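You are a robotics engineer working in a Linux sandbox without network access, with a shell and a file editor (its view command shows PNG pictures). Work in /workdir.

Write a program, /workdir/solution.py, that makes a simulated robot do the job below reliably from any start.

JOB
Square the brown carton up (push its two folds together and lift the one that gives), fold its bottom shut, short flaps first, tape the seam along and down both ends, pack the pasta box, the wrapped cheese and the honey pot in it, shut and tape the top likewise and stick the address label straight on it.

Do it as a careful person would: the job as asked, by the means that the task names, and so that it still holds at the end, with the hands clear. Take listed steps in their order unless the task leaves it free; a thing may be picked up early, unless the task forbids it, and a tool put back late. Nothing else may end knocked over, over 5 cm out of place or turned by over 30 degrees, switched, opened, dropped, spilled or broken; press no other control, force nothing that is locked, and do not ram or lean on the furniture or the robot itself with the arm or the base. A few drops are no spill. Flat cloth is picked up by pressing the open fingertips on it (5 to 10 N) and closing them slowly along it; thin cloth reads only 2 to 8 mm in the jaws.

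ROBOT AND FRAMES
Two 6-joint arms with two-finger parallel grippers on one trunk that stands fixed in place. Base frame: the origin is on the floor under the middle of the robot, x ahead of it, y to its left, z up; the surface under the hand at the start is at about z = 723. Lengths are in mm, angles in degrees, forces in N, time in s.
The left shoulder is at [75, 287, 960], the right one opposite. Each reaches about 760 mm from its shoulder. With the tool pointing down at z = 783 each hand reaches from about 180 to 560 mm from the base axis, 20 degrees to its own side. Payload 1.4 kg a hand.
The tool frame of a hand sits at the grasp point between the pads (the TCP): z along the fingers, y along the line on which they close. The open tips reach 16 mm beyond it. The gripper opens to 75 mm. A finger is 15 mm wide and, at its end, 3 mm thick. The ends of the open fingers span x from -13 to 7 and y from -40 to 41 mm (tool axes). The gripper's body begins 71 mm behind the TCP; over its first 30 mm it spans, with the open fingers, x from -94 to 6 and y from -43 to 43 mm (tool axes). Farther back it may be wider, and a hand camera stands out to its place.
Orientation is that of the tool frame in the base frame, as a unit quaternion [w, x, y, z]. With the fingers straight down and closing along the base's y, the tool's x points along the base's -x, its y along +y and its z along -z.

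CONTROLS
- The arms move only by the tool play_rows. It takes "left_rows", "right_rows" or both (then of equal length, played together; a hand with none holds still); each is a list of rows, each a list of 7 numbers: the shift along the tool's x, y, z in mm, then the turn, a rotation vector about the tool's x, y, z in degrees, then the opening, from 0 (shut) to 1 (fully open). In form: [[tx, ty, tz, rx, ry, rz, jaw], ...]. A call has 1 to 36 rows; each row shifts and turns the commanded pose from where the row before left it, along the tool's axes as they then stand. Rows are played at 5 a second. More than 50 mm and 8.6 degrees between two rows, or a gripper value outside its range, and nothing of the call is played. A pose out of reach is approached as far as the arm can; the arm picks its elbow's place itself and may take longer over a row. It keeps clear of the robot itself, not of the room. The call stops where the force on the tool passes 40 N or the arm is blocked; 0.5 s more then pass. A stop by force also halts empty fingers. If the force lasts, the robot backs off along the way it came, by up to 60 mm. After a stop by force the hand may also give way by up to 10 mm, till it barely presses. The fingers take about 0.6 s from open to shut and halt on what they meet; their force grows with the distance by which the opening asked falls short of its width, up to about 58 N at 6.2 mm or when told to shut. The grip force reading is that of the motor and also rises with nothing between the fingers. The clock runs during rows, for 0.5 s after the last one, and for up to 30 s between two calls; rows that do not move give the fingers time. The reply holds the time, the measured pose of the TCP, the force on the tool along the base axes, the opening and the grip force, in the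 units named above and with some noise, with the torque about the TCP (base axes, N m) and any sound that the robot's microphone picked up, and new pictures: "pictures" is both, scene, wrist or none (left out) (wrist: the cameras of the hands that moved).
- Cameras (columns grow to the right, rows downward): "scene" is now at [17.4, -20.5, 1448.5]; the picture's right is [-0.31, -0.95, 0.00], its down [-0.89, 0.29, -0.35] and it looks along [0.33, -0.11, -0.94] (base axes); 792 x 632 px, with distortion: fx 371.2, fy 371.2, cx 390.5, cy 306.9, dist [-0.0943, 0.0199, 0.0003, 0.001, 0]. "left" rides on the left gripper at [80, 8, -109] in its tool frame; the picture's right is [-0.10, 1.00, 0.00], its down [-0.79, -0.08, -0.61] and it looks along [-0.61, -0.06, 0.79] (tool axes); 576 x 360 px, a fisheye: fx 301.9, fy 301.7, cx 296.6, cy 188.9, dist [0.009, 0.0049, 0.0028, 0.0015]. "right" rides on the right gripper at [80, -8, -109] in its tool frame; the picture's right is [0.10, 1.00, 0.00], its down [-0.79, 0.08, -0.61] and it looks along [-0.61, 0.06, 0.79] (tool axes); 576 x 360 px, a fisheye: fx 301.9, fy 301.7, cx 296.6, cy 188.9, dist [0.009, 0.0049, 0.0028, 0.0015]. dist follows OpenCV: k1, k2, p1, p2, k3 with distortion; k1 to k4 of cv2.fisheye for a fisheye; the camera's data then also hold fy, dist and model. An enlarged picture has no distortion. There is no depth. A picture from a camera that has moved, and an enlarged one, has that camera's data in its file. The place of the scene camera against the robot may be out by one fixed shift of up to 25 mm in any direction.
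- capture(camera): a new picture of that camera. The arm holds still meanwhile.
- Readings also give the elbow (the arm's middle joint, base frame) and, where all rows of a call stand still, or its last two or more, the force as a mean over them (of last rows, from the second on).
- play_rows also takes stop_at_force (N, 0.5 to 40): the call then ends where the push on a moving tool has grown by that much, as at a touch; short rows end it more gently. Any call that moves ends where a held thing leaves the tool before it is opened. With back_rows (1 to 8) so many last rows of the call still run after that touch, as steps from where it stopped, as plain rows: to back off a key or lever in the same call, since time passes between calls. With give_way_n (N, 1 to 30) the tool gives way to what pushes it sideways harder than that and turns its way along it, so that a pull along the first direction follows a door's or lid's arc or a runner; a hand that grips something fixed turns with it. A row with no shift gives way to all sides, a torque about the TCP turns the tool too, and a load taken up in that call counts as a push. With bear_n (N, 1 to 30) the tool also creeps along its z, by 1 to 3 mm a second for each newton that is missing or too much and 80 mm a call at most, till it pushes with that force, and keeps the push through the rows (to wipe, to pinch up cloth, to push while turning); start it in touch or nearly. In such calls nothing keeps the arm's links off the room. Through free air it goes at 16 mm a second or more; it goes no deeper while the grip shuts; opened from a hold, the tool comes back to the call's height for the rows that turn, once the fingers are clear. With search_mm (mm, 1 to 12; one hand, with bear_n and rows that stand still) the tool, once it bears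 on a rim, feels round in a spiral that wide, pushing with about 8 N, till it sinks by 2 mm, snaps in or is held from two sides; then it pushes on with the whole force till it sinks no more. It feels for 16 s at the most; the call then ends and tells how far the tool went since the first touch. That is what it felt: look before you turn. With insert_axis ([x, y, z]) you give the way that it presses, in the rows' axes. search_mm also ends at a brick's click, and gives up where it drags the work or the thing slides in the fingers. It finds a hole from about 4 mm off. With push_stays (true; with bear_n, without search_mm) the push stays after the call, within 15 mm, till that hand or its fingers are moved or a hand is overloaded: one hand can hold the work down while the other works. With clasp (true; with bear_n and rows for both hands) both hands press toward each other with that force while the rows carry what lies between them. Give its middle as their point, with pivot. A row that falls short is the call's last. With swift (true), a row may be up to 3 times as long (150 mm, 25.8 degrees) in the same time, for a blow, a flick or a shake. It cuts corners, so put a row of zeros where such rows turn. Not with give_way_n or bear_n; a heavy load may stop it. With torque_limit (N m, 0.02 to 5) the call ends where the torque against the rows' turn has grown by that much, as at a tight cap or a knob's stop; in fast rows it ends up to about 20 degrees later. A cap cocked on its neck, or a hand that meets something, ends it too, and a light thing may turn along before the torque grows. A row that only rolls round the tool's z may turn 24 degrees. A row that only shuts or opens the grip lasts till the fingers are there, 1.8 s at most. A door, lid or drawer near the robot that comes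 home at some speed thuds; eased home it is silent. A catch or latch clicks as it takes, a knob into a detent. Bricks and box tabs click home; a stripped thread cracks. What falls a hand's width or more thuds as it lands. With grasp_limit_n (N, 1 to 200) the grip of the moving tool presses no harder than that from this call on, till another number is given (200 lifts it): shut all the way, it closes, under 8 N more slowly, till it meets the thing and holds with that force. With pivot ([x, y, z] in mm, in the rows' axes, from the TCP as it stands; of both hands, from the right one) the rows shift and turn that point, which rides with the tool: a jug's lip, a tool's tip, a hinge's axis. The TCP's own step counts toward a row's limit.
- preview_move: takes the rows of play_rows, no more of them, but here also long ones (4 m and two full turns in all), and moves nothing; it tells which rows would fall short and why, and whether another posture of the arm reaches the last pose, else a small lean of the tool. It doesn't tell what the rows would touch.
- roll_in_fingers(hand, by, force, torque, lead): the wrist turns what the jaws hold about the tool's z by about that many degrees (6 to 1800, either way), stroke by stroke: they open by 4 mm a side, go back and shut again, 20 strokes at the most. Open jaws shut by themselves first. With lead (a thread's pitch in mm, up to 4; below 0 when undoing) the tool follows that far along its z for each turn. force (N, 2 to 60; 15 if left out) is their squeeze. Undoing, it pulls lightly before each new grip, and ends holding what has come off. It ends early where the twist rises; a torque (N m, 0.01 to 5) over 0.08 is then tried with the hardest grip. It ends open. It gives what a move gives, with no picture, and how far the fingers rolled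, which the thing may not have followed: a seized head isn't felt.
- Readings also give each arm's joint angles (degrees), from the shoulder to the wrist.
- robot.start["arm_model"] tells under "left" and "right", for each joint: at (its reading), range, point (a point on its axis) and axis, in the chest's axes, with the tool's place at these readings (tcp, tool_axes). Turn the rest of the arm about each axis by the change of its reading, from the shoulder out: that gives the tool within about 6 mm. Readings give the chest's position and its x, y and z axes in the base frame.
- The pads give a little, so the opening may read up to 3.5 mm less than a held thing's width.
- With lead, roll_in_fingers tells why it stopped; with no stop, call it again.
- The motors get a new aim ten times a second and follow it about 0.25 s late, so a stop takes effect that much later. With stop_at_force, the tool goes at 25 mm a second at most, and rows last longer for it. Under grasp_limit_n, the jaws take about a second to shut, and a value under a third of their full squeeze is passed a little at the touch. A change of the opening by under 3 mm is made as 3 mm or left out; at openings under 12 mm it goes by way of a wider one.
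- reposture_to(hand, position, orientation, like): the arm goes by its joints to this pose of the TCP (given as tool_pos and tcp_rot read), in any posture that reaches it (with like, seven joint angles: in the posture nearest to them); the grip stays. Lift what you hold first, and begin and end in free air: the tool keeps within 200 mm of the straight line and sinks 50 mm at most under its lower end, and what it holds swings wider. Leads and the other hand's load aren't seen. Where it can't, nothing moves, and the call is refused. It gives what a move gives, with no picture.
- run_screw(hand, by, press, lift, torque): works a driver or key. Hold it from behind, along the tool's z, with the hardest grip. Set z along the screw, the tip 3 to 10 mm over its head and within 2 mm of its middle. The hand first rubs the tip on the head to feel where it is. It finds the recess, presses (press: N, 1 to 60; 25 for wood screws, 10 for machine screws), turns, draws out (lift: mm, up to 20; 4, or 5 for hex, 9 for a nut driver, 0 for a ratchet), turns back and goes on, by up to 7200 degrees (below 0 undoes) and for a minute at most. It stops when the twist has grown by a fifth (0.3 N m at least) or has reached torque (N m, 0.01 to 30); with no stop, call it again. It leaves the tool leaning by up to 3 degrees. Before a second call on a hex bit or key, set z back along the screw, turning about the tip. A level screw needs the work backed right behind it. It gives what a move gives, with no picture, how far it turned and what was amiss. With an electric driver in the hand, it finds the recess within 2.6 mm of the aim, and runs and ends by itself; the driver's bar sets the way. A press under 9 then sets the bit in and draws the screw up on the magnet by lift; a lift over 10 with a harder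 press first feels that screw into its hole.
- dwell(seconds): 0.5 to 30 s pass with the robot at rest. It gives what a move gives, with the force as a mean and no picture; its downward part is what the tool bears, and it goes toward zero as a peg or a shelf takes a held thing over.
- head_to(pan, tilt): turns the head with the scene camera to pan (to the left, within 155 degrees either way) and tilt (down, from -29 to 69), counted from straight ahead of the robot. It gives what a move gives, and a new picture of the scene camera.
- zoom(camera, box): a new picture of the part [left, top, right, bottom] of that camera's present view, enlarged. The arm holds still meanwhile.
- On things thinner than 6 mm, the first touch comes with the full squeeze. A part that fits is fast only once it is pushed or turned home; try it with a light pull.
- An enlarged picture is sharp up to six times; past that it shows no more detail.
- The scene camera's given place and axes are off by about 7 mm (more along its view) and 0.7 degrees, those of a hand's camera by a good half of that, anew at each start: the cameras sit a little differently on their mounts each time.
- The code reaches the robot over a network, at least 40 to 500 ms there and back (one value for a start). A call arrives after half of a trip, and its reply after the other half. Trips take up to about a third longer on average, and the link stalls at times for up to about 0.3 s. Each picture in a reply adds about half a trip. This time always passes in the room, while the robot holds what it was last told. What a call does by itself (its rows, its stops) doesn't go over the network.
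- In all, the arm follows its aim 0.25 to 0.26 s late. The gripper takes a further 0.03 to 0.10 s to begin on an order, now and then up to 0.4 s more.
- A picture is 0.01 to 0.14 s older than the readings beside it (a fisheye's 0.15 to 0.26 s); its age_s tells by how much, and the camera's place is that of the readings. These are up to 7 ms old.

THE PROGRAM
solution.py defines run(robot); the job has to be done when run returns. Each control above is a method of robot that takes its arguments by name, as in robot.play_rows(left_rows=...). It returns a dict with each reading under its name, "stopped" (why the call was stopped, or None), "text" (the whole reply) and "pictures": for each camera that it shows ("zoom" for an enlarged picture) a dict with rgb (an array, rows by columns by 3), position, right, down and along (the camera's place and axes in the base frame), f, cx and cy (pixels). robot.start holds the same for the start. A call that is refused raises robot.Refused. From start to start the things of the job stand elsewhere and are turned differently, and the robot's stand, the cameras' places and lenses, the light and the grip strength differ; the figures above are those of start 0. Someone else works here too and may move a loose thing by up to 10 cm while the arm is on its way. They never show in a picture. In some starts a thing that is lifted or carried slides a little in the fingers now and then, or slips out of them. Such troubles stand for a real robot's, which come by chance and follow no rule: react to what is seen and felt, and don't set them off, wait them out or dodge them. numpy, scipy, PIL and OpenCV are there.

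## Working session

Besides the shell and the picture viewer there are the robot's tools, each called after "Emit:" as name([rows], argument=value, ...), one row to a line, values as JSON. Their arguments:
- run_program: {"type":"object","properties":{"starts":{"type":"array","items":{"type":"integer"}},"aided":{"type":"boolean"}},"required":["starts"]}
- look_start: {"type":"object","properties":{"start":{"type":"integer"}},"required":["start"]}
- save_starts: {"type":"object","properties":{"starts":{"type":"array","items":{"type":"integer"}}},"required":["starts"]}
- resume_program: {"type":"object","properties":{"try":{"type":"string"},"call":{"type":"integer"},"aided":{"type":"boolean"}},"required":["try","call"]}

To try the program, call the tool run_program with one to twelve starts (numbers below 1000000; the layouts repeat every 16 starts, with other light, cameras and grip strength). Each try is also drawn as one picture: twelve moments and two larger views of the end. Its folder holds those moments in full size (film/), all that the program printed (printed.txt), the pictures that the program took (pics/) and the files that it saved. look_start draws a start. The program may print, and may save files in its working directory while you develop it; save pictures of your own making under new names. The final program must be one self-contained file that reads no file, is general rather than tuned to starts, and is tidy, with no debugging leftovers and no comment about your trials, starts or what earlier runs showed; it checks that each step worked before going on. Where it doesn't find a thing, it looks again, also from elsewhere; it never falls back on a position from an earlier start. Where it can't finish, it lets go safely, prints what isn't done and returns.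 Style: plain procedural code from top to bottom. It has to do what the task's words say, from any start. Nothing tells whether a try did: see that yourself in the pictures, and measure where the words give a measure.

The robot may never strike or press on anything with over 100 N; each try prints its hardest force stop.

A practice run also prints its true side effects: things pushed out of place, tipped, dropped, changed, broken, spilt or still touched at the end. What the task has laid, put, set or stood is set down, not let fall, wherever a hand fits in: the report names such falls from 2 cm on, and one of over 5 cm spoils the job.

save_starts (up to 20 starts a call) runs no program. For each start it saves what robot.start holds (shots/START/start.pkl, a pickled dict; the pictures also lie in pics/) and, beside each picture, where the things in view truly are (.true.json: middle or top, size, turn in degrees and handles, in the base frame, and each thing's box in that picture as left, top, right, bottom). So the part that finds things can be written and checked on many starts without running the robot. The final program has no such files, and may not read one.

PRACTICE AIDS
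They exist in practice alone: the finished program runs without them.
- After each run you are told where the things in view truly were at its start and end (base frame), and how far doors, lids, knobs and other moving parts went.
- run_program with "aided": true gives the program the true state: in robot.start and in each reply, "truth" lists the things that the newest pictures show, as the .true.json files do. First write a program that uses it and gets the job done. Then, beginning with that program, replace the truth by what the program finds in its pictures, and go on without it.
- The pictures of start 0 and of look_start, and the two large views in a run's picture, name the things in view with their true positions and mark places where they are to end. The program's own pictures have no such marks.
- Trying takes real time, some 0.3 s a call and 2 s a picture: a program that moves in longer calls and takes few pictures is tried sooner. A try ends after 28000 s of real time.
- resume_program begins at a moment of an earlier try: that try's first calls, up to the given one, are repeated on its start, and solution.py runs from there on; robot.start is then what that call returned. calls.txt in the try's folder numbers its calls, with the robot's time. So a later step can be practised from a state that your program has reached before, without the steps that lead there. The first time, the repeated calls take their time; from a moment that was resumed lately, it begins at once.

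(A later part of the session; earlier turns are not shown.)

```bash
cd /workdir && cat src/c_seeing.py src/f_look.py
```

```text
# ---------------------------------------------------------------- pictures

def picture_from(data, hand=None):
    """A picture with its camera set where it truly is, its slopes, and the parts of the robot in its way."""
    eye, axes = vec(*data["position"]), np.column_stack([data["right"], data["down"], data["along"]])
    light = np.log(cv2.GaussianBlur(data["rgb"].astype(np.float32), (0, 0), 1.1) + 12)
    channels = np.dstack([light.mean(2), 2.5 * (light[..., 0] - light[..., 1]), 2 * (light[..., 1] - light[..., 2])])
    balls = {h: body_balls(h, read_joints(h), read_gap(h), loaded=False) for h in SIDE}
    picture = {"light": light, "slopes": [cv2.Sobel(channels, cv2.CV_32F, 1 - k, k, scale=1 / 8) for k in (0, 1)],
               "size": vec(*light.shape[1::-1]), "focal": vec(data["f"], data.get("fy", data["f"])),
               "centre": vec(data["cx"], data["cy"]), "dist": data.get("dist"), "fisheye": data.get("model") == "fisheye"}
    if hand is None:
        picture.update(eye=WORLD["scene"][0] @ eye + WORLD["scene"][1], axes=WORLD["scene"][0] @ axes)
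    else:
        place, tool = read_pose(hand)
        picture.update(hand=hand, joints=read_joints(hand), mount=(tool.T @ (eye - place), tool.T @ axes))
        picture["eye"], picture["axes"] = hand_camera(picture, ARM[hand]["errors"])
        balls[hand] = balls[hand][3:]
    return {**picture, "robot": np.vstack(list(balls.values()))}


def hand_camera(picture, errors):
    """Place and axes of a hand's camera; the last six errors are those of its mount."""
    place, tool = true_pose(picture["hand"], picture["joints"], errors)
    return place + tool @ (picture["mount"][0] + errors[11:14]), tool @ turn(errors[14:17]) @ picture["mount"][1]


def project(picture, points):
    seen = (points - picture["eye"]) @ picture["axes"]
    flat, k = seen[..., :2], picture["dist"]
    if picture["fisheye"]:
        radius = norm(flat)[..., None] + 1e-9
        angle = np.arctan2(radius, seen[..., 2:])
        flat = flat / radius * angle * np.polyval([*k[::-1], 1], angle ** 2)
    else:
        flat = flat / np.maximum(seen[..., 2:], 1)
        if k is not None and len(k):
            flat = flat * np.polyval([k[1], k[0], 1], (flat ** 2).sum(-1, keepdims=True))
    return picture["centre"] + picture["focal"] * flat


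def scene_picture(place, half):
    """An enlarged picture from the scene camera that reaches `half` mm to either side of a place."""
    whole = WORLD["view"]
    reach = np.minimum(half * whole["focal"][0] / ((place - whole["eye"]) @ whole["axes"][:, 2]), whole["size"] / 2 - 1)
    middle = np.clip(project(whole, place), reach, whole["size"] - reach)
    box = [int(v) for v in (*(middle - reach), *(middle + reach))]
    return picture_from(call("zoom", camera="scene", box=box)["pictures"]["zoom"])


def hand_picture(hand):
    return picture_from(call("capture", camera=hand)["pictures"][hand], hand)


def in_view(picture, points, solids):
    """Which points are in the picture, and behind neither the solids nor the robot."""
    pixels, rays = project(picture, points), points - picture["eye"]
    seen = (pixels > 3).all(1) & (pixels < picture["size"] - 4).all(1) & (rays @ picture["axes"][:, 2] > 10)
    for middle, axes, half in solids:
        start, step, half = (picture["eye"] - middle) @ axes, rays @ axes + 1e-9, np.maximum(half - 0.8, 0.05)
        a, b = (-half - start) / step, (half - start) / step
        enter, leave = np.minimum(a, b).max(1), np.maximum(a, b).min(1)
        seen &= (enter >= leave) | (enter > 1 - 2 / norm(rays)) | (leave < 0)
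    to_balls, length = picture["robot"][:, :3] - picture["eye"], norm(rays)[:, None]
    along = rays / length @ to_balls.T
    nearest = np.clip(along, 0, length)
    return seen & ((to_balls ** 2).sum(1) - 2 * nearest * along + nearest ** 2 > (picture["robot"][:, 3] + 3) ** 2).all(1)


def normals_in(picture, points, tangents):
    """The pixels of edge points, and the edges' normals there."""
    pixels = project(picture, points)
    run = project(picture, points + tangents) - pixels
    return pixels, run[:, ::-1] * (1, -1) / (norm(run)[:, None] + 1e-9)


def clearness(slope):
    slope = np.maximum(slope, 0)
    return slope ** 2 / (slope ** 2 + 0.02 ** 2)


def edge_peaks(picture, pixels, normals, reach, count):
    """Offsets (px) and clearness of the clearest edges along the normals through the pixels."""
    steps, tangents = np.arange(-reach - 1, reach + 2), normals[:, ::-1] * (-1, 1)
    spots = pixels[:, None] + normals[:, None] * steps[:, None]
    gx, gy = (np.mean([cv2.remap(slope, (spots + side * tangents[:, None]).astype(np.float32), None, cv2.INTER_LINEAR)
                       for side in (-3, 0, 3)], 0) for slope in picture["slopes"])
    across, along = (norm(gx * d[:, 0, None, None] + gy * d[:, 1, None, None]) for d in (normals, tangents))
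    before, here, after = across[:, :-2], across[:, 1:-1], across[:, 2:]
    height = np.where((here > before) & (here >= after), here - 1.5 * along[:, 1:-1], 0)
    offset = np.clip(steps[1:-1] + 0.5 * (before - after) / np.minimum(before - 2 * here + after, -1e-9), -reach, reach)
    best = np.argsort(-height, 1)[:, :count]
    return np.take_along_axis(offset, best, 1), clearness(np.take_along_axis(height, best, 1))


def fit(picture, model, guess, spread, tries=150):
    """Finds the values, within about `spread` of the guess, that lay a model's edges on those in the picture.

    model(values) gives edge points, their tangents and the solids that may hide them. The result holds
    the values, their covariance, the count of points in view and the share of these that met an edge.
    """
    dice, eye = np.random.default_rng(0), np.eye(len(guess))
    found = np.zeros(len(guess))
    for stage, (widest, starts) in enumerate(((70, tries), (25, tries // 2), (6, 8), (4, 8))):
        values = guess + found * spread
        points, tangents, solids = model(values)
        seen = in_view(picture, points, solids)
        if seen.sum() < 8:
            return {"values": values, "covariance": np.diag(spread ** 2), "count": 0, "share": 0.0}
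        pixels, normals = normals_in(picture, points[seen], tangents[seen])
        gain = np.column_stack([((project(picture, model(values + 0.01 * spread * e)[0][seen]) - pixels) * normals).sum(1)
                                for e in eye]) / 0.01
        reach = int(np.clip(2.2 * np.percentile(norm(gain), 75), 4, widest))
        offsets, clear = edge_peaks(picture, pixels, normals, reach, 7 if stage < 2 else 3)
        squares = (gain[:, :, None] * gain[:, None, :]).reshape(len(gain), -1)
        trials = dice.normal(size=(starts, len(guess)))
        trials *= (1, dice.random(trials.shape) < 0.3, 0.05, 0.03)[stage]
        trials[0] = 0
        for blur in ((7, 7, 5, 5, 3.5, 3.5, 2.5, 2.5, 1.8, 1.8), (4, 3, 2.5, 2.5, 1.8, 1.8), (2.5, 1.8, 1.3, 1.3, 1.3))[min(stage, 2)]:
            weights = clear * np.exp(-0.5 * ((offsets - (trials @ gain.T)[..., None]) / blur) ** 2)
            targets, weights = offsets[np.arange(len(gain)), weights.argmax(2)], weights.max(2)
            best = (weights.sum(1) - ((trials + found) ** 2).sum(1)).argmax()
            firmness = (weights @ squares).reshape(-1, *eye.shape) / blur ** 2 + 2 * eye
            trials = np.linalg.solve(firmness, ((weights * targets) @ gain / blur ** 2 - 2 * found)[..., None])[..., 0]
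        found = found + trials[best]
    return {"values": guess + found * spread, "covariance": np.linalg.inv(firmness[best]) * np.outer(spread, spread),
            "count": int(seen.sum()), "share": float(weights[best].mean())}


def edge_maps(picture, slack):
    """For eight directions, how clear an edge runs that way within `slack` pixels of each pixel."""
    gx, gy = picture["slopes"]
    xx, xy, yy = (cv2.blur((a * b).sum(2), (3, 3)) for a, b in ((gx, gx), (gx, gy), (gy, gy)))
    maps = []
    for angle in np.arange(8) * 22.5:
        across = np.maximum(xx * cos(angle) ** 2 + xy * sin(2 * angle) + yy * sin(angle) ** 2, 0)
        clear = clearness(np.sqrt(across) - 2.5 * np.sqrt(np.maximum(xx + yy - across, 0))).astype(np.float32)
        maps.append(cv2.GaussianBlur(cv2.dilate(clear, np.ones((slack + 1,) * 2)), (0, 0), 0.4 * slack + 0.3))
    return np.array(maps)


def direction_of(normals):
    return np.round(heading(normals.T) / 22.5).astype(int) % 8


def pixel_values(picture, layers, layer, points):
    """The values of the given layers at the points' pixels; NaN outside the picture."""
    pixels = project(picture, points) + 0.5
    inside = ((pixels > 0) & (pixels < picture["size"])).all(-1)
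    pixels = (pixels * inside[..., None]).astype(int)
    return np.where(inside, layers[layer, pixels[..., 1], pixels[..., 0]], np.nan)


def mean_seen(values, unseen):
    return np.nan_to_num(values, nan=unseen).mean(-1)


def colour_contrast(picture, colour, inside, outside):
    """How far, from 0 to 1, the points inside have more of a colour than those outside."""
    layer = (picture["light"] @ colour)[None]
    more = pixel_values(picture, layer, 0, inside) - pixel_values(picture, layer, 0, outside)
    return mean_seen(np.clip(more, -0.5, 1), 0)


def redness(picture, points):
    return pixel_values(picture, (picture["light"] @ (X - Y))[None], 0, points)


def search(picture, model, middle, reach, yaws, step, paint=None, count=4):
    """The places and turns, within `reach` of the middle, at which a model suits the picture best.

    model(x, y, yaw) gives edges as for fit, and paint(x, y, yaw) what colour_contrast takes.
    """
    xs, ys = (np.arange(-(r // step), r // step + 1) * step for r in np.broadcast_to(reach, 2))
    shifts = np.array([(x, y, 0) for x in xs for y in ys], float)[:, None]
    maps = edge_maps(picture, int(step * picture["focal"][0] / norm(vec(*middle[:2], MAT_Z) - picture["eye"])) + 1)
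    scores = []
    for yaw in yaws:
        points, tangents, solids = model(*middle[:2], yaw)
        seen = in_view({**picture, "robot": picture["robot"][:0], "centre": picture["centre"] + 5e3,
                        "size": picture["size"] + 1e4}, points, solids)
        points, tangents = points[seen], tangents[seen]
        direction = direction_of(normals_in(picture, points, tangents)[1])
        scores.append(mean_seen(pixel_values(picture, maps, direction, points + shifts), 0.1))
        if paint:
            colour, inside, outside = paint(*middle[:2], yaw)
            scores[-1] += 0.4 * colour_contrast(picture, colour, inside + shifts, outside + shifts)
    scores, spots = np.array(scores), []
    for _ in range(count):
        k, i = np.unravel_index(scores.argmax(), scores.shape)
        spots.append(vec(*(middle[:2] + shifts[i, 0, :2]), yaws[k]))
        scores[np.ix_(np.abs(np.array(yaws) - yaws[k]) < 12, norm(shifts[:, 0] - shifts[i, 0]) < 3.5 * step)] = -9
    return spots


# ---------------------------------------------------------------- shapes

def lines(ends, spacing=9):
    """Points and tangents spread along lines."""
    points, tangents = [], []
    for a, b in np.array(ends, float):
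        count = max(1, round(norm(b - a) / spacing))
        points += [a + (b - a) * (k + 0.5) / count for k in range(count)]
        tangents += [unit(b - a)] * count
    return np.array(points), np.array(tangents)


def rectangle(a, b, z, x=0):
    corners = [(x - a, -b, z), (x + a, -b, z), (x + a, b, z), (x - a, b, z)]
    return list(zip(corners, corners[1:] + corners[:1]))


def circle(x, y, z, radius, count=24):
    corners = [(x + radius * cos(a), y + radius * sin(a), z) for a in np.arange(count) * 360 / count]
    return list(zip(corners, corners[1:] + corners[:1]))


def post(x, y, low, high, radius):
    """Solids that together come close to an upright cylinder."""
    return [(vec(x, y, (low + high) / 2), turn(Z * a), vec(0.96 * radius, 0.28 * radius, (high - low) / 2)) for a in range(0, 180, 30)]


def cuboid(a, b, height):
    return rectangle(a, b, 0) + rectangle(a, b, height) + [((x, y, 0), (x, y, height)) for x in (-a, a) for y in (-b, b)]


def shape(edges, solids, colour, inside, outside, spacing=9):
    return {"edges": lines(edges, spacing), "solids": solids, "colour": vec(*colour),
            "inside": np.array(inside, float), "outside": np.array(outside, float)}


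def ring(a, b, z, x=0, y=0):
    """Twelve points round a rectangle."""
    return [(x + a * i, y + b * j, z) for i in (-1, -0.33, 0.33, 1) for j in (-1, -0.33, 0.33, 1) if max(abs(i), abs(j)) == 1]


def flat_carton_edges():
    edges = [((-50, -202, 10), (50, -202, 10)), ((-50, 202, 5), (50, 202, 5))]
    for s in (-1, 1):
        edges += [((s * 133.3, -197, 13), (s * 133.3, 37, 13)), ((s * 129.3, 44, 12), (s * 129.3, 198, 7.5)),
                  ((s * 53, -198, 13), (s * 130, -198, 13)), ((s * 50, 199, 7), (s * 126, 199, 7)),
                  ((s * 55, 37, 13), (s * 130, 37, 13)), ((s * 52, 43, 12), (s * 126, 43, 12))]
    return edges


ROLL, ROLLER, ROLLER_RADIUS = vec(129, 27, 29), vec(235, -34, 29), 12.0
SHAPES = {
    "mat": shape(rectangle(175, 225, 0), [], (-4, 4, 0), ring(165, 215, 0), ring(185, 235, 0), 10),
    "flat carton": shape(flat_carton_edges(), [block((-137, -208, -2), (137, 208, 5))], (4, -4, 0),
                         ring(120, 190, 12), ring(145, 215, 0), 10),
    "pasta box": shape(cuboid(55, 26, 60), [block((-55, -26, 0), (55, 26, 60))], (-1.3, 0, 1.3),
                       ring(44, 17, 60), ring(85, 65, 30), 6),
    "wrapped cheese": shape(rectangle(33, 18, 40) + rectangle(48.5, 23.5, 38.5), [block((-47, -22, 0), (47, 22, 38))],
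                            (1.7, -1.7, 0), ring(24, 13, 40), ring(42, 21.5, 40), 6),
    "honey pot": shape(circle(0, 0, 63, 25) + circle(0, 0, 53, 25) + circle(0, 0, 2, 25), post(0, 0, 0, 63, 25),
                       (1, 1, -2), ring(13, 13, 63)[::2] + ring(13, 13, 25)[::2], ring(55, 55, 30), 6),
    "tape gun": shape(circle(*ROLL[:2], 56, 37.5) + circle(*ROLL[:2], 56, 54) + circle(*ROLL[:2], 59, 14.5, 10)
                      + circle(*ROLLER[:2], 56, ROLLER_RADIUS, 10)
                      + [((-58, y, z), (60, y, z)) for y, z in ((-10, 43), (9.3, 15))],
                      [block((-61, -9, 16), (65, 9, 42)), block((200, -44, 3), (246, -5, 54))] + post(*ROLL[:2], 0, 55, 54),
                      (2.5, -2.5, 0), ring(19, 19, 55, *ROLL[:2])[::2] + ring(50, 4, 44)[::2],
                      ring(50, 50, 55, *ROLL[:2])[::2] + ring(70, 45, 29)[::2]),
    "label": shape(rectangle(57, 38, 75) + rectangle(59, 60, 74, 26)[:3],
                   [block((-33, -60, 0), (85, 60, 73)), block((-57, -38, 72), (-30, 38, 74))], (0.4, 0.4, 0.4), ring(36, 34, 75, 17), ring(45, 50, 75, 27), 7),
    "stuck label": shape(rectangle(57, 38, 0), [], (0, 0, 1.8), ring(52, 34, 0), ring(66, 43, 0), 6),
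}


def placed(name, place, axes):
    """The edge points, tangents and solids of a thing at a pose."""
    points, tangents = SHAPES[name]["edges"]
    solids = [(place + axes @ middle, axes @ own, half) for middle, own, half in SHAPES[name]["solids"]]
    return place + points @ axes.T, tangents @ axes.T, solids


def painted(name, place, axes):
    return SHAPES[name]["colour"], *(place + SHAPES[name][part] @ axes.T for part in ("inside", "outside"))


def likeness(thing):
    return thing["share"] * min(1, thing["count"] / 30) + 0.5 * thing["colour"]


def locate(picture, name, middle, reach, yaws, step=5, floor=TABLE_Z, behind=()):
    """Looks for a thing that stands near the middle; gives its place, its turn and how well it fits."""
    def pose(x, y, yaw):
        return vec(x, y, floor), turn(Z * yaw)

    def model(*values):
        points, tangents, solids = placed(name, *pose(*values))
        return points, tangents, solids + list(behind)

    found = []
    for spot in search(picture, lambda *v: placed(name, *pose(*v)), middle, reach, yaws, step, lambda *v: painted(name, *pose(*v))):
        result = fit(picture, lambda v: model(*v), spot, vec(step, step, 4 if len(yaws) > 1 else 0.5), 40)
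        place, axes = pose(*result["values"])
        found.append({"place": place, "axes": axes, "yaw": result["values"][2], "solids": placed(name, place, axes)[2],
                      "share": result["share"], "count": result["count"],
                      "colour": float(colour_contrast(picture, *painted(name, place, axes)))})
    return max(found, key=likeness)


# ---------------------------------------------------------------- finding things

# Where a thing is looked for first, from the middle of the mat, how far round there, and at which turns.
ZONES = {"pasta box": (vec(-30, 420, 0), vec(290, 240), np.arange(-90, 90, 6)),
         "wrapped cheese": (vec(-30, 420, 0), vec(290, 240), np.arange(-90, 90, 6)),
         "label": (vec(170, 330, 0), vec(200, 200), np.arange(-44, 45, 4)),
         "honey pot": (vec(-50, -440, 0), vec(220, 200), np.zeros(1)),
         "tape gun": (vec(-90, -320, 0), vec(150, 150), np.arange(-45, 46, 3))}


def turn_head(pan):
    if WORLD["pan"] != pan:
        WORLD["pan"], WORLD["view"] = pan, picture_from(call("head_to", pan=pan, tilt=58)["pictures"]["scene"])


def locate_again(picture, name, thing, reach):
    turns = thing["yaw"] + np.arange(-6, 7, 3) if len(ZONES[name][2]) > 1 else [0]
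    return locate(picture, name, thing["place"], reach, turns, 3, behind=carton_solids())


def close_picture(name, thing):
    points = placed(name, thing["place"], thing["axes"])[0]
    middle = (points.min(0) + points.max(0)) / 2
    return scene_picture(middle, norm(points - middle).max() + 60)


def find_thing(name):
    """Finds a thing with the scene camera. If in doubt, it looks farther round, with the head turned."""
    offset, reach, yaws = ZONES[name]
    middle, found = WORLD["mat"] + offset, []
    park()
    for pan, more in ((0, 0), (round(heading(middle) / 2), 100), (round(heading(middle)), 40)):
        turn_head(pan)
        rough = locate(scene_picture(middle, reach.max() + more + 110), name, middle, reach + more, yaws, 6)
        found.append(locate_again(close_picture(name, rough), name, rough, 9))
        if likeness(found[-1]) > 0.8:
            break
    turn_head(0)
    thing = max(found, key=lambda one: likeness(one) + 0.1 * (one is found[0]))
    #D seen_thing(name, thing, len(found))
    if likeness(thing) < 0.55:
        raise Trouble(f"the {name} is not to be seen")
    WORLD["things"][name] = thing
    return thing


def confirmed(hand, name):
    """Looks at a thing with the camera of the hand over it; gives nothing if it may have been moved meanwhile.

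    That camera judges best where the thing lies to its right or left, so only this is taken over.
    If it fails twice at one place, the scene camera has found the thing there twice and is right.
    """
    thing, picture = WORLD["things"][name], hand_picture(hand)
    now = locate(picture, name, thing["place"], 15, [thing["yaw"]], 3, behind=carton_solids())
    #D e = placed(name, now['place'], now['axes']); save(name, picture, e[0], e[2]); refresh(); seen_thing(name, now, 0); print('     shift', now['place'] - thing['place'])
    if likeness(now) > 0.48 and now["share"] > 0.4 and norm(now["place"] - thing["place"]) < 14:
        sideways = picture["axes"][:, 0] * (1, 1, 0)
        return {**thing, "place": thing["place"] + sideways * np.clip(sideways @ (now["place"] - thing["place"]), -7, 7)}
    doubted, WORLD["doubted"] = WORLD.get("doubted", 0), thing["place"]
    return thing if norm(thing["place"] - doubted) < 4 else None


def survey():
    for name in ZONES:
        find_thing(name)


def look_at_flat(near):
    """The flat carton, looked for close to where it lay and, if it is not there, farther round."""
    for reach, swing, step in ((12, 6, 4), (130, 45, 7)):
        flat = locate(scene_picture(near["place"], 270 + reach), "flat carton", near["place"], reach,
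                      near["yaw"] + np.arange(-swing, swing + 1, 3), step, MAT_Z)
        #D print('  flat', flat['place'][:2], flat['yaw'], '%.2f %.2f' % (flat['share'], flat['colour']), flat['count'])
        if flat["share"] > 0.55:
            return flat
    raise Trouble("the flat carton is not to be seen")


def flipped(carton, place, yaw):
    """The carton standing with its other end up."""
    return carton_at(place, turn(Z * yaw), carton["lower"], carton["upper"], -carton["shear"])


def all_poses(carton):
    """The carton on each of its faces, at headings all round."""
    place, ends = carton["middle"], sorted((carton["upper"], carton["lower"]), key=sum, reverse=True)
    standing = [carton_at(place, turn(Z * yaw), *order) for order in (ends, ends[::-1]) for yaw in range(-25, 111, 45)]
    return standing + [carton_at(place, turn(Z * yaw) @ axes, *ends) for axes in (ON_SIDE, ON_END) for yaw in range(-135, 181, 45)]


def credit(picture, carton):
    """How well a fitted carton suits the picture: its edges are met, and the mat does not show where its boards are."""
    points = np.array([middle + axes @ (half * (i, j, 0)) for middle, axes, half in boards(carton).values() for i in (-0.5, 0.5) for j in (-0.5, 0.5)])
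    return carton["share"] * min(1, np.mean(redness(picture, points) > WORLD["least red"]) / 0.7)


def look_at_carton(guess=None, shear=2, flaps=5, or_else=(), anyhow=False):
    """Parks the hands and finds the carton; shear and flaps tell how far the guess may be off in these.

    It may also be as in one of the guesses `or_else`, and with `anyhow` it may have tumbled into any pose.
    """
    def best(picture, guesses, reach, swing):
        found = [locate_carton(picture, one, reach, swing, shear, flaps) for one in guesses]
        return max(({**carton, "share": credit(picture, carton)} for carton in found), key=lambda carton: carton["share"])

    guess = WORLD["carton"] = guess or WORLD["carton"]
    park()
    picture = scene_picture(guess["middle"], 290)
    near, far = best(picture, [guess], 30, 10), best(picture, [guess, *or_else], 120, 25)
    carton = far if far["share"] > near["share"] + 0.04 else near
    if carton["share"] < 0.5:
        poses = all_poses(guess) if anyhow else [moved(guess, guess["middle"], turn(Z * yaw)) for yaw in (0, -45, 45)]
        rough = best(scene_picture(guess["middle"], 480), poses, 240, 25)
        picture = scene_picture(rough["middle"], 290)
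        far = best(picture, [rough], 10, 5)
        carton = far if far["share"] > carton["share"] + 0.04 else carton
    #D seen_carton(picture, guess, carton, near, far, shear, flaps)
    if carton["share"] < 0.38:
        raise Trouble("the carton is not as it should be")
    WORLD["carton"] = carton
    return carton


def look_at_top():
    """Finds the carton with its flaps folded; they may lie shut or stand ajar."""
    return look_at_carton({**WORLD["carton"], "upper": SHUT}, flaps=0, or_else=[{**WORLD["carton"], "upper": AJAR}])


def track_carton(guess):
    """Finds the carton close to a guess with the hands where they are; if they hide it, the guess stands."""
    now = locate_carton(scene_picture(guess["middle"], 290), guess, 20, 5, 0.3, 0)
    #D print('  track', '%.2f' % now['share'], now['count'], now['middle'] - guess['middle'], yaw_of(now) - yaw_of(guess), '|', now['middle'].round(), round(yaw_of(now)), true_carton())
    WORLD["carton"] = now if now["count"] > 60 and now["share"] > 0.4 else guess
    return WORLD["carton"]


def has_moved(carton):
    """Whether the carton has left its place since it was found; the hands stay where they are."""
    now = locate_carton(scene_picture(carton["middle"], 290), carton, 5, 0, 0.3, 2)
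    #D print('  still', '%.2f' % now['share'], now['count'], now['middle'] - carton['middle'])
    return now["count"] > 50 and (now["share"] < 0.6 * carton["share"] or norm(now["middle"] - carton["middle"]) > 9)
```

```bash
cd /workdir && cat src/l_pack.py src/y_run.py dev/z_dev.py
```

```text
# ---------------------------------------------------------------- packing

FLOOR = 10 - HEIGHT / 2 - BOARD / 2
# For each of the goods: its hand, its size, its weight, how hard and how far below its top it is gripped,
# the hand's pitches, its place in the carton (along and across), and the roll that keeps the hand off the wall there.
GOODS = {"pasta box": {"hand": "left", "size": vec(110, 52, 60), "weight": 2.0, "grip": 14, "depth": 8, "pitches": (12, 18, 6, 0), "slot": (24, -34), "roll": 12},
         "wrapped cheese": {"hand": "left", "size": vec(100, 50, 40), "weight": 1.5, "grip": 6, "depth": 7, "pitches": (10, 5, 0, -5), "slot": (-2, 20), "roll": 0},
         "honey pot": {"hand": "right", "size": vec(52, 52, 63), "weight": 1.5, "grip": 15, "depth": 16, "pitches": (46, 40), "slot": (86, 22), "roll": 0}}


def spread_flaps():
    """Bends the long flaps outward, out of the hands' way."""
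    def finger(hand, side, angle):
        axes = pointing(hand, 15, np.interp(angle, (-60, 0), (14, 8)), 0, yaw_of(carton))
        return flap_way(carton, side, angle, 62, axes, np.interp(angle, (-30, 0), (4, 0)), sense=-1)

    sides = {"left": LEFT, "right": RIGHT}
    for _ in range(3):
        carton = WORLD["carton"]
        for hand, side in sides.items():
            travel(hand, shifted(finger(hand, side, 17), 50 * Z), rest=0)
        if not has_moved(carton):
            settle(*SIDE, within=3)
            move({hand: [finger(hand, side, angle) for angle in (17, 0, -15, -30, -45, -58)] for hand, side in sides.items()}, mm=12)
            #D tell('spread', off('left'), off('right'))
            wait(10)
            move({hand: [shifted(finger(hand, side, angle), up * Z, push=0 * Z) for angle, up in ((-40, 0), (-10, 5), (-10, 60))] for hand, side in sides.items()}, mm=15)
        if look_at_carton({**carton, "upper": vec(0, 0, -30, -30)}, flaps=(4, 4, 15, 15))["upper"][2:].max() < -20:
            return
    raise Trouble("the long flaps do not stay apart")


def grasp_way(name, thing, yaw, pitch, roll):
    goods = GOODS[name]
    return way(thing["place"] + Z * (goods["size"][2] - goods["depth"]), pointing(goods["hand"], pitch, roll, 0, yaw), JAW_SPAN, TCP)


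def best_grasp(name, thing):
    """The heading, pitch and roll that give the hand most room at a thing."""
    hand, (length, width, _) = GOODS[name]["hand"], GOODS[name]["size"]
    yaws = thing["yaw"] + vec(-180, 0, 180) if length > width else np.arange(-105, 46, 15)
    solids = surroundings(but=name) + carton_solids()
    choices = [(yaw, pitch, roll) for roll in (0, 8, -8, 16, -16, 24, -24) for pitch in GOODS[name]["pitches"] for yaw in sorted(yaws, key=abs)]
    return choose(choices, lambda c: ease(hand, [drawn_back(grasp_way(name, thing, *c), *back) for back in ((0, 0), (65, 15))], solids) - abs(c[2]) / 8, 5)


def nudge_clear(name, thing, worth):
    """Pushes a thing along the table, if that gives the hand more room at it; tells whether it did."""
    hand, size = GOODS[name]["hand"], GOODS[name]["size"]
    solids = surroundings(but=name) + carton_solids()

    def ways(face, distance, spin, pitch):
        ahead, back = turn(Z * (thing["yaw"] + 90 * face)) @ X, size[face % 2] / 2
        axes = pointing(hand, pitch, yaw=wrapped(heading(ahead) + spin))
        return [way(thing["place"] + ahead * (along - back) + Z * up, axes, 0)
                for along, up in ((-28, 100), (-28, 16), (distance - 8, 16), (distance - 28, 24), (distance - 28, 100))]

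    def gain(push):
        shift = turn(Z * (thing["yaw"] + 90 * push[0])) @ X * push[1]
        points = placed(name, thing["place"] + shift, thing["axes"])[0]
        if gap_to_solids(np.column_stack([points, np.zeros(len(points))]), solids) < 5 or points[:, 0].min() < WORLD["mat"][0] - 180:
            return -np.inf
        return min(best_grasp(name, {**thing, "place": thing["place"] + shift})[1], 2 + stance_for(push)[1]) - worth

    def stance_for(push):
        return choose(list(itertools.product((90, -90, 0, 180), (0, 15, -15))), lambda stance: ease(hand, ways(*push, *stance), solids), 4)

    push, value = choose([(face, distance) for distance in (35, 60, 90) for face in range(4)], gain, 5 - worth)
    #D print('  nudge', push, value)
    if value < 3:
        return False
    path = ways(*push, *stance_for(push)[0])
    travel(hand, path[0], rest=1.2)
    if confirmed(hand, name):
        settle(hand, within=2)
        move({hand: path[1:]}, mm=9)
    return True


def pick_up(name):
    """Takes one of the goods from the table; tells whether it is in the hand."""
    goods, thing = GOODS[name], find_thing(name)
    hand, (length, width, height) = goods["hand"], goods["size"]
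    (yaw, pitch, roll), worth = best_grasp(name, thing)
    #D print('  grasp', name, yaw, pitch, roll, worth)
    if worth < 2 and nudge_clear(name, thing, worth):
        return False
    if worth < -4:
        raise Trouble(f"the fingers find no room at the {name}")
    travel(hand, drawn_back(grasp_way(name, thing, yaw, pitch, roll), 65, 15), rest=1.2)
    thing = confirmed(hand, name)
    if not thing:
        return False
    grasp = grasp_way(name, thing, yaw, pitch, roll)
    move({hand: [drawn_back(grasp, 25, 12)]}, mm=12, rest=0.4)
    settle(hand, within=1.5)
    move({hand: [grasp]}, mm=8, rest=0.4)
    #D print('  down', off(hand))
    if lag(hand)[2] < 6 and norm(lag(hand)) < 11:
        settle(hand, within=2)
        move({hand: [aim(hand, jaw=0)]}, grasp_limit_n=goods["grip"], rest=1.2)
    #D tell('grip', read_gap(hand), off(hand), LINK['reading'][hand + '_finger_force'])
    if abs(read_gap(hand) - width + 1) > 5 + abs(roll) / 3:
        move({hand: [aim(hand, jaw=JAW_SPAN)]}, rest=0.8)
        move({hand: [drawn_back(grasp, 65, 15)]}, mm=12)
        return False
    own = pointing(hand, pitch).T
    foot = own @ (turn(-Z * yaw) @ (thing["place"] - where(hand, TCP)) * (1, 0, 1))
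    balls = np.array([(x, 0, z, 27) for x in np.linspace(-1, 1, 4) * (length / 2 - 22) for z in (22, height - 22)])
    ARM[hand]["load"] = {"name": name, "weight": goods["weight"], "middle": foot + own @ Z * height / 2, "balls": carried(balls, foot, own),
                         "pose": (foot, own), "up": Z @ own.T}
    WORLD["homes"][name] = {**WORLD["things"].pop(name), "axes": turn(Z * yaw)}
    lifts = [[aim(hand, aside + up * Z) for up in (8, 45, 80)] for aside in (0 * X, -15 * X, 15 * X, -15 * Y, 15 * Y)]
    move({hand: [aim(hand, 8 * Z)] + choose(lifts, lambda lift: ease(hand, lift, surroundings()), 3)[0]}, mm=10, rest=0.4)
    #D held(name, 'lifted')
    return True


def slot_way(name, up=0, back=0):
    """The hand with one of the goods over its place on the carton's floor. The thing may tilt a little for the hand's sake."""
    goods, carton = GOODS[name], WORLD["carton"]
    foot, own = ARM[goods["hand"]]["load"]["pose"]
    pitch, aloft = np.clip(goods["pitches"][0] - np.degrees(np.arcsin(own[2, 0])), -8, 8), np.interp(up, (70, 185), (0, 14))
    tilt = turn(-X * SIDE[goods["hand"]] * (goods["roll"] + aloft)) @ turn(-Y * (pitch + aloft / 2))
    place = vec(*goods["slot"], FLOOR) + vec(-back, 0, up + np.abs(tilt[2, :2]) @ goods["size"][:2] / 2)
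    return way(carton["middle"] + carton["axes"] @ place, carton["axes"] @ tilt @ own.T, 0, foot)


def put_in(name):
    hand, back = GOODS[name]["hand"], max(GOODS[name]["slot"][0] - 60, 0)
    travel(hand, slot_way(name, 185, back))
    track_carton(WORLD["carton"])
    #D held(name, 'aloft')
    path = [slot_way(name, 185, back), slot_way(name, 100, back), slot_way(name, 70)]
    move({hand: path[1:]}, mm=14, rest=0.4)
    settle(hand, within=1.5)
    #D held(name, 'over')
    move({hand: [slot_way(name, 12)]}, mm=9, rest=0.4)
    #D held(name, 'near')
    if norm(lag(hand)) < 6:
        settle(hand, within=2.5)
    move({hand: [slot_way(name, -1)]}, mm=4, rest=0.4)
    ARM[hand]["load"], jaw = None, GOODS[name]["size"][1] + 9
    move({hand: [aim(hand)]}, rest=0.2)
    #D tell('low', off(hand), force(hand), read_gap(hand), in_carton(name))
    move({hand: [aim(hand, jaw=jaw)]}, rest=0.8)
    move({hand: [{**point, "jaw": jaw} for point in path[::-1]]}, mm=14)


def seen_inside(name):
    """One of the goods as it lies in the carton, or nothing if it isn't seen near its place there."""
    carton = look_at_carton(flaps=(4, 4, 6, 6))
    slot = carton["middle"] + carton["axes"] @ vec(*GOODS[name]["slot"], FLOOR)
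    yaws = yaw_of(carton) + np.arange(-18, 19, 6) if len(ZONES[name][2]) > 1 else [0]
    thing = locate(scene_picture(slot + 50 * Z, 140), name, slot, 36, yaws, 4, slot[2], boards(carton).values())
    #D print('  inside', name, (thing['place'] - carton['middle']) @ carton['axes'], thing['yaw'] - yaw_of(carton), '%.2f %.2f' % (thing['share'], thing['colour']), thing['count'], in_carton(name)); shot('in', slot, 170)
    return thing if likeness(thing) > 0.5 else None


def push_to_wall(pasta):
    """Slides the pasta box against the right wall, which leaves room for the fingers beside it."""
    carton = WORLD["carton"]
    along, across, _ = (pasta["place"] - carton["middle"]) @ carton["axes"]

    def finger(across, up, newtons=0):
        place = carton["middle"] + carton["axes"] @ vec(np.clip(along, 12, 32), across, FLOOR + up)
        return way(place, pointing("left", 12, 14, 0, yaw_of(carton)), 0, vec(-1, -3, 16), -newtons * carton["axes"][:, 1])

    travel("left", finger(across + 44, 190))
    move({"left": [finger(across + 44, 18)]}, mm=16, rest=0.4)
    move({"left": [finger(-27, 18, 2)]}, mm=6, rest=0.4)
    #D tell('pushed', off('left'), in_carton('pasta box'))
    move({"left": [finger(-8, 25), finger(0, 190)]}, mm=16)


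def pack_one(name):
    thing = seen_inside(name) if name in WORLD["fallen"] else None
    for _ in range(6):
        if not thing and pick_up(name):
            put_in(name)
            thing = seen_inside(name)
        if thing:
            return thing
    raise Trouble(f"the {name} does not get into the carton")


def pack():
    if WORLD["carton"]["upper"][2:].max() > -20:
        spread_flaps()
    for name in GOODS:
        if name not in WORLD["placed"]:
            thing = pack_one(name)
            WORLD["placed"].append(name)
            if name == "pasta box":
                push_to_wall(thing)
# ---------------------------------------------------------------- the job

STEPS = (("measuring the arms", calibrate), ("finding the things", survey), ("squaring the carton up", square_up),
         ("standing it up", stand_up), ("folding its bottom shut", fold_bottom), ("taping its bottom", tape_seam),
         ("turning it over", turn_over), ("packing it", pack), ("folding its top shut", fold_top), ("taping its top", tape_seam),
         ("sticking the label on", stick_label))


def back_off(hand):
    """Ends a hand's push, lets go of a flap, and takes the hand up."""
    arm = ARM[hand]
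    if arm["load"] and arm["load"]["weight"] and read_gap(hand) < 12:
        WORLD["fallen"].add(arm["load"]["name"])
        arm["load"] = None
    jaw = 0 if arm["load"] else read_gap(hand) + 15 * (read_gap(hand) > 0.8)
    arm["trim"], here = np.zeros(6), way_at(hand, read_joints(hand), jaw)
    play({hand: [here]}, rest=0.8)
    if here["place"][2] < 960:
        lifts = [drawn_back(here, back, up) for up in (100, 60, 25) for back in (15, 50)]
        move({hand: [choose(lifts, lambda lift: ease(hand, [lift]), 1)[0]]}, mm=12)


def let_go():
    """Frees both hands after some trouble, and sets down what they hold."""
    for action, hand in itertools.product((back_off, put_back, park), ("right", "left")):
        if action is not put_back or ARM[hand]["load"] and ARM[hand]["load"]["weight"]:
            try:
                action(hand)
            except Trouble as trouble:
                print(f"Trouble while letting go: {trouble}.")


def look_again():
    """Finds the carton after some trouble, whatever has become of it."""
    carton = WORLD["carton"]
    if carton and is_lying(carton) and max(*carton["upper"], *carton["lower"]) < 45:
        hold = hold_at(base_of(carton), yaw_of(carton))
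        look_at_carton(shear=8, flaps=3, or_else=[lying_tube(hold, angle) for angle in range(4, 110, 12)], anyhow=True)
    elif carton and is_shut(carton) and not is_lying(carton):
        tops = [{**carton, "upper": upper} for upper in ((SHUT, AJAR) if WORLD["laid"] < np.inf else (AJAR, SHUT))]
        look_at_carton(tops[0], flaps=0, or_else=tops[1:], anyhow=True)
    elif carton:
        look_at_carton(shear=8, flaps=0 if is_shut(carton) else 20, anyhow=True)


def carry_out(what, step):
    """Does a step of the job, and takes it up again after trouble; tells whether it got done."""
    for attempt in range(5):
        try:
            if attempt:
                look_again()
            step()
            return True
        except Trouble as trouble:
            #D troubled(step, trouble)
            print(f"Trouble while {what}: {trouble}.")
            let_go()
    return False


def begin(robot):
    LINK.update(robot=robot, reading=robot.start)
    for hand in SIDE:
        ARM[hand].update(errors=USUAL_ERRORS, trim=np.zeros(6), load=None, aim={"jaw": JAW_SPAN, "at": TIP})
        take_over(hand)


def run(robot):
    begin(robot)
    for number, (what, step) in enumerate(STEPS):
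        if not carry_out(what, step):
            print("Not done: " + ", ".join(what for what, _ in STEPS[number:]) + ".")
            return
    print("The carton is packed, taped and labelled.")

# ================================================================ dev hooks
import pickle, time, traceback
np.set_printoptions(precision=1,suppress=True,linewidth=220)
_log=open('log.txt','w')
def _fmt(x): return '%.1f'%x if isinstance(x,(float,np.floating)) else str(x)
def print(*a): _log.write(' '.join(map(_fmt,a)).replace('np.float64','').replace('array','')+'\n'); _log.flush()
TRUTH={}; NCALL=[0]; SHOTS=[0]
_call=call
def call(name,**k):
    try: r=_call(name,**k)
    except Trouble as e: print('  REFUSED',NCALL[0],str(e)[:200]); raise
    NCALL[0]+=1
    for e in r.get('truth') or []: TRUTH[e['name'].replace('brown carton ','')]=e
    t=[l for l in r['text'].split('\n') if not l.startswith(('clock','stops so','left_','right_','chest','head','pictures','left joints','right joints','truth','heard: rip'))]
    if name=='play_rows' and t and 'as much as was asked' not in t[0]: print('  TEXT',NCALL[0],' | '.join(t)[:160])
    return r
def T(n,k='centre'): return vec(*TRUTH[n][k])
def refresh(): call('capture',camera='scene')
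def angles():
    g=lambda k:f"{TRUTH[k]['now']:.0f}" if k in TRUTH else '?'
    return 'wall '+g('left wall')+' B '+' '.join(g(f'{a} bottom flap') for a in('left','right','front','back'))+' T '+' '.join(g(f'{a} top flap') for a in('left','right','front','back'))
def true_carton():
    try:
        P=[T(f'{k} {e} flap','pivot') for k in('front','back') for e in('bottom','top')]; a=T('front bottom flap','axis')
        return '%s yaw %.0f'%(np.mean(P,0).round(),wrapped(heading(a),180))
    except KeyError: return '?'
def tell(tag,*a):
    if TRUTH: refresh()
    print(' ',tag,'#%d'%NCALL[0],*a,'|',true_carton(),angles())
def force(h): return vec(*LINK['reading'][h+'_ft_force']).round()
def off(h): return (where(h,aim(h)['at'])-aim(h)['place']).round()
def save(name,pic,pts=None,solids=()):
    im=(255*(np.clip(np.exp(pic['light'])-12,0,255)/255)**0.8).astype(np.uint8)[:,:,::-1].copy()
    if pts is not None:
        for u,v in project(pic,pts[in_view(pic,pts,solids)]): cv2.circle(im,(int(u*8),int(v*8)),9,(0,255,255),-1,cv2.LINE_AA,3)
    cv2.imwrite('s%03d_%s.jpg'%(NCALL[0],name.replace(' ','')),im)
def shot(name,place=None,half=260):
    save(name,scene_picture(place if place is not None else WORLD['carton']['middle'] if WORLD['carton'] else WORLD['mat'],half))
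def stash(name,**d):
    if 'picture' in d: d['picture']={k:v for k,v in d['picture'].items() if k not in('light','slopes')}
    pickle.dump(dict(d,truth=dict(TRUTH),call=NCALL[0]),open('d%03d_%s.pkl'%(NCALL[0],name.replace(' ','')),'wb'))
def mark(name):
    call('dwell',seconds=0.5)
    W={k:({a:b for a,b in v.items() if a not in('light','slopes')} if k=='view' else v) for k,v in WORLD.items()}
    pickle.dump(dict(ARM=ARM,WORLD=W,heard=LINK['heard'],T=TRUTH,n=NCALL[0],name=name,clock=LINK['reading']['clock']),open(f'mark_{name}.pkl','wb'))
    print('MARK',name,NCALL[0],'t',round(LINK['reading']['clock']),time.strftime('%H:%M'))
def run(robot):
    begin(robot); steps=[s for s in STEPS]
    names=[s[1].__name__ for s in steps]; names[5]='tape_bottom'; names[9]='tape_top'; first=0
    if STATES:
        seen={e['name'].replace('brown carton ',''):e for e in robot.start.get('truth') or []}
        STATE=min(STATES,key=lambda s:abs(s['clock']-robot.start['clock'])+sum(norm(vec(*e['centre'])-vec(*s['T'][n]['centre'])) for n,e in seen.items() if 'centre' in e and 'centre' in s['T'].get(n,{})))
        print('FROM',STATE['name'],STATE['n'])
        for h in SIDE: ARM[h].update(STATE['ARM'][h])
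        WORLD.update(STATE['WORLD']); LINK['heard']=STATE['heard']; TRUTH.update(STATE['T']); NCALL[0]=STATE['n']
        if STATE['name'] in names: first=names.index(STATE['name'])+1
    todo=[(n,globals()[n]) for n in PLAN] if PLAN else list(zip(names,[s[1] for s in steps]))[first:]
    try:
        for name,step in todo:
            if not carry_out(name,step): print('FAILED',name,NCALL[0]); break
            mark(name)
            if name==LAST: break
        else: print('END')
    except Exception: print('CRASH',traceback.format_exc()[-700:])
    if not KEEP_HEAD: call('head_to',pan=150,tilt=0)
NAMES={'tape gun':'red tape gun','label':'address label'}
def seen_thing(name,t,n=1):
    e=TRUTH.get(NAMES.get(name,name)); d='?'
    if e: d='%s %.0f'%((t['place']-vec(*(e['handles'][0] if 'gun' in name else e['centre'])))[:2].round(),wrapped(t['yaw']-e['yaw']-(90 if name=='label' else 0),180)*(name!='honey pot'))
    print('  saw',name[:7],n,t['place'][:2].round(),round(t['yaw']),'err',d,'%.2f %.2f'%(t['share'],t['colour']),t['count'])
def seen_carton(picture,guess,c,near,far,shear,flaps):
    e=carton_edges(c,bent_creases(c)); save('carton',picture,e[0],e[2]); stash('carton',picture=picture,guess=guess,found=c,shear=shear,flaps=flaps)
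    print('  carton #%d'%NCALL[0],c['middle'].round(),'yaw %.0f sh %.0f'%(yaw_of(c),c['shear']),c['upper'].round(),'%.2f %.2f c%.2f'%(near['share'],far['share'],credit(picture,{**c,'share':1})),'|',true_carton(),angles())
def true_grasp():
    if 'red tape gun' not in TRUTH: return ''
    refresh(); e=TRUTH['red tape gun']; p,R=pose_of('right'); a,b=vec(*e['handles'][0]),vec(*e['centre'])
    return 'true',R.T@(a-p),R.T@(b-a)
def in_carton(name):
    try:
        P=[T(f'{k} {e} flap','pivot') for k in('front','back') for e in('bottom','top')]; yaw=wrapped(heading(T('front bottom flap','axis')),180); e=TRUTH[name]
        return 'true',((vec(*e['centre'])-np.mean(P,0))@turn(Z*yaw)).round(),round(wrapped(e['yaw']-yaw,180)),e.get('tilt')
    except KeyError: return '?'

def roller(tag,*a):
    c=WORLD['carton']; t='?'
    if TRUTH:
        refresh(); e=TRUTH['red tape gun']; H=vec(*e['handles'][0]); d=unit(vec(*e['centre'])-H); G=pose_of('right')[1]@ARM['right']['load']['pose'][1]
        G=Rotation.from_rotvec(np.cross(G@unit(vec(93.4,17.5,0)),d)).as_matrix()@G; R=H+G@vec(235,-34,0)
        P=[T(f'{k} {e} flap','pivot') for k in('front','back') for e in('bottom','top')]; yaw=wrapped(heading(T('front bottom flap','axis')),180)
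        t=((R-np.mean(P,0))@turn(Z*yaw)-53*Z).round()
    print(' ',tag,'#%d'%NCALL[0],*a,'read',roller_at(c).round(),'true',t,'rip',heard('rip'),heard('snap'),'|',true_carton(),angles()[5:])

def far_end():
    c=WORLD['carton']; P=on_top(c,124,0,-25); best=None
    for d in (150,120):
      for az in (30,45,60):
        for el in (20,35,50):
          for sp in range(-180,180,30):
            v=turn(Z*(yaw_of(c)+az))@vec(cos(el),0,sin(el))
            for tilt in (0,25):
              w=way(P+v*d,frame(-v,Z)@turn(Z*sp)@turn(Y*(38-tilt)),0,vec(80,8,-109)); e=ease('left',[w],obstacles())
              if e>6 and (best is None or (cos(az)*cos(el),e)>best[0]): best=((cos(az)*cos(el),e),w)
    if best: travel('left',best[1],rest=1); save('far',hand_picture('left')); park()
def lab(tag):
    e='?'
    if TRUTH: refresh(); e=TRUTH['address label']; e=in_carton('address label'),e['foot_top_z']
    print(' ',tag,'#%d'%NCALL[0],e,'gap',read_gap('left'),read_gap('right'),off('left'),off('right'),force('right')); shot(tag,where('left')+40*X,110)
def held(name,tag):
    if not TRUTH: return
    h=GOODS[name]['hand']; pic=hand_picture(h); refresh(); e=TRUTH[name]; p,R=pose_of(h); L=ARM[h]['load']
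    save(tag,pic); stash(tag+name[:3],picture=pic,rgb=(np.exp(pic['light'])-12).clip(0,255).astype(np.uint8),load=L,pose=(p,R))
    print('  held',tag,'#%d'%NCALL[0],'in hand',(R.T@(vec(*e['centre'])-p)).round(),'model',L['middle'].round(),'tilt',e.get('tilt'),off(h),read_gap(h),in_carton(name))
def troubled(step,e):
    print('RETRY',step.__name__,NCALL[0],str(e)[:110])
    try: tell('fail'); shot('fail')
    except Exception: pass
```

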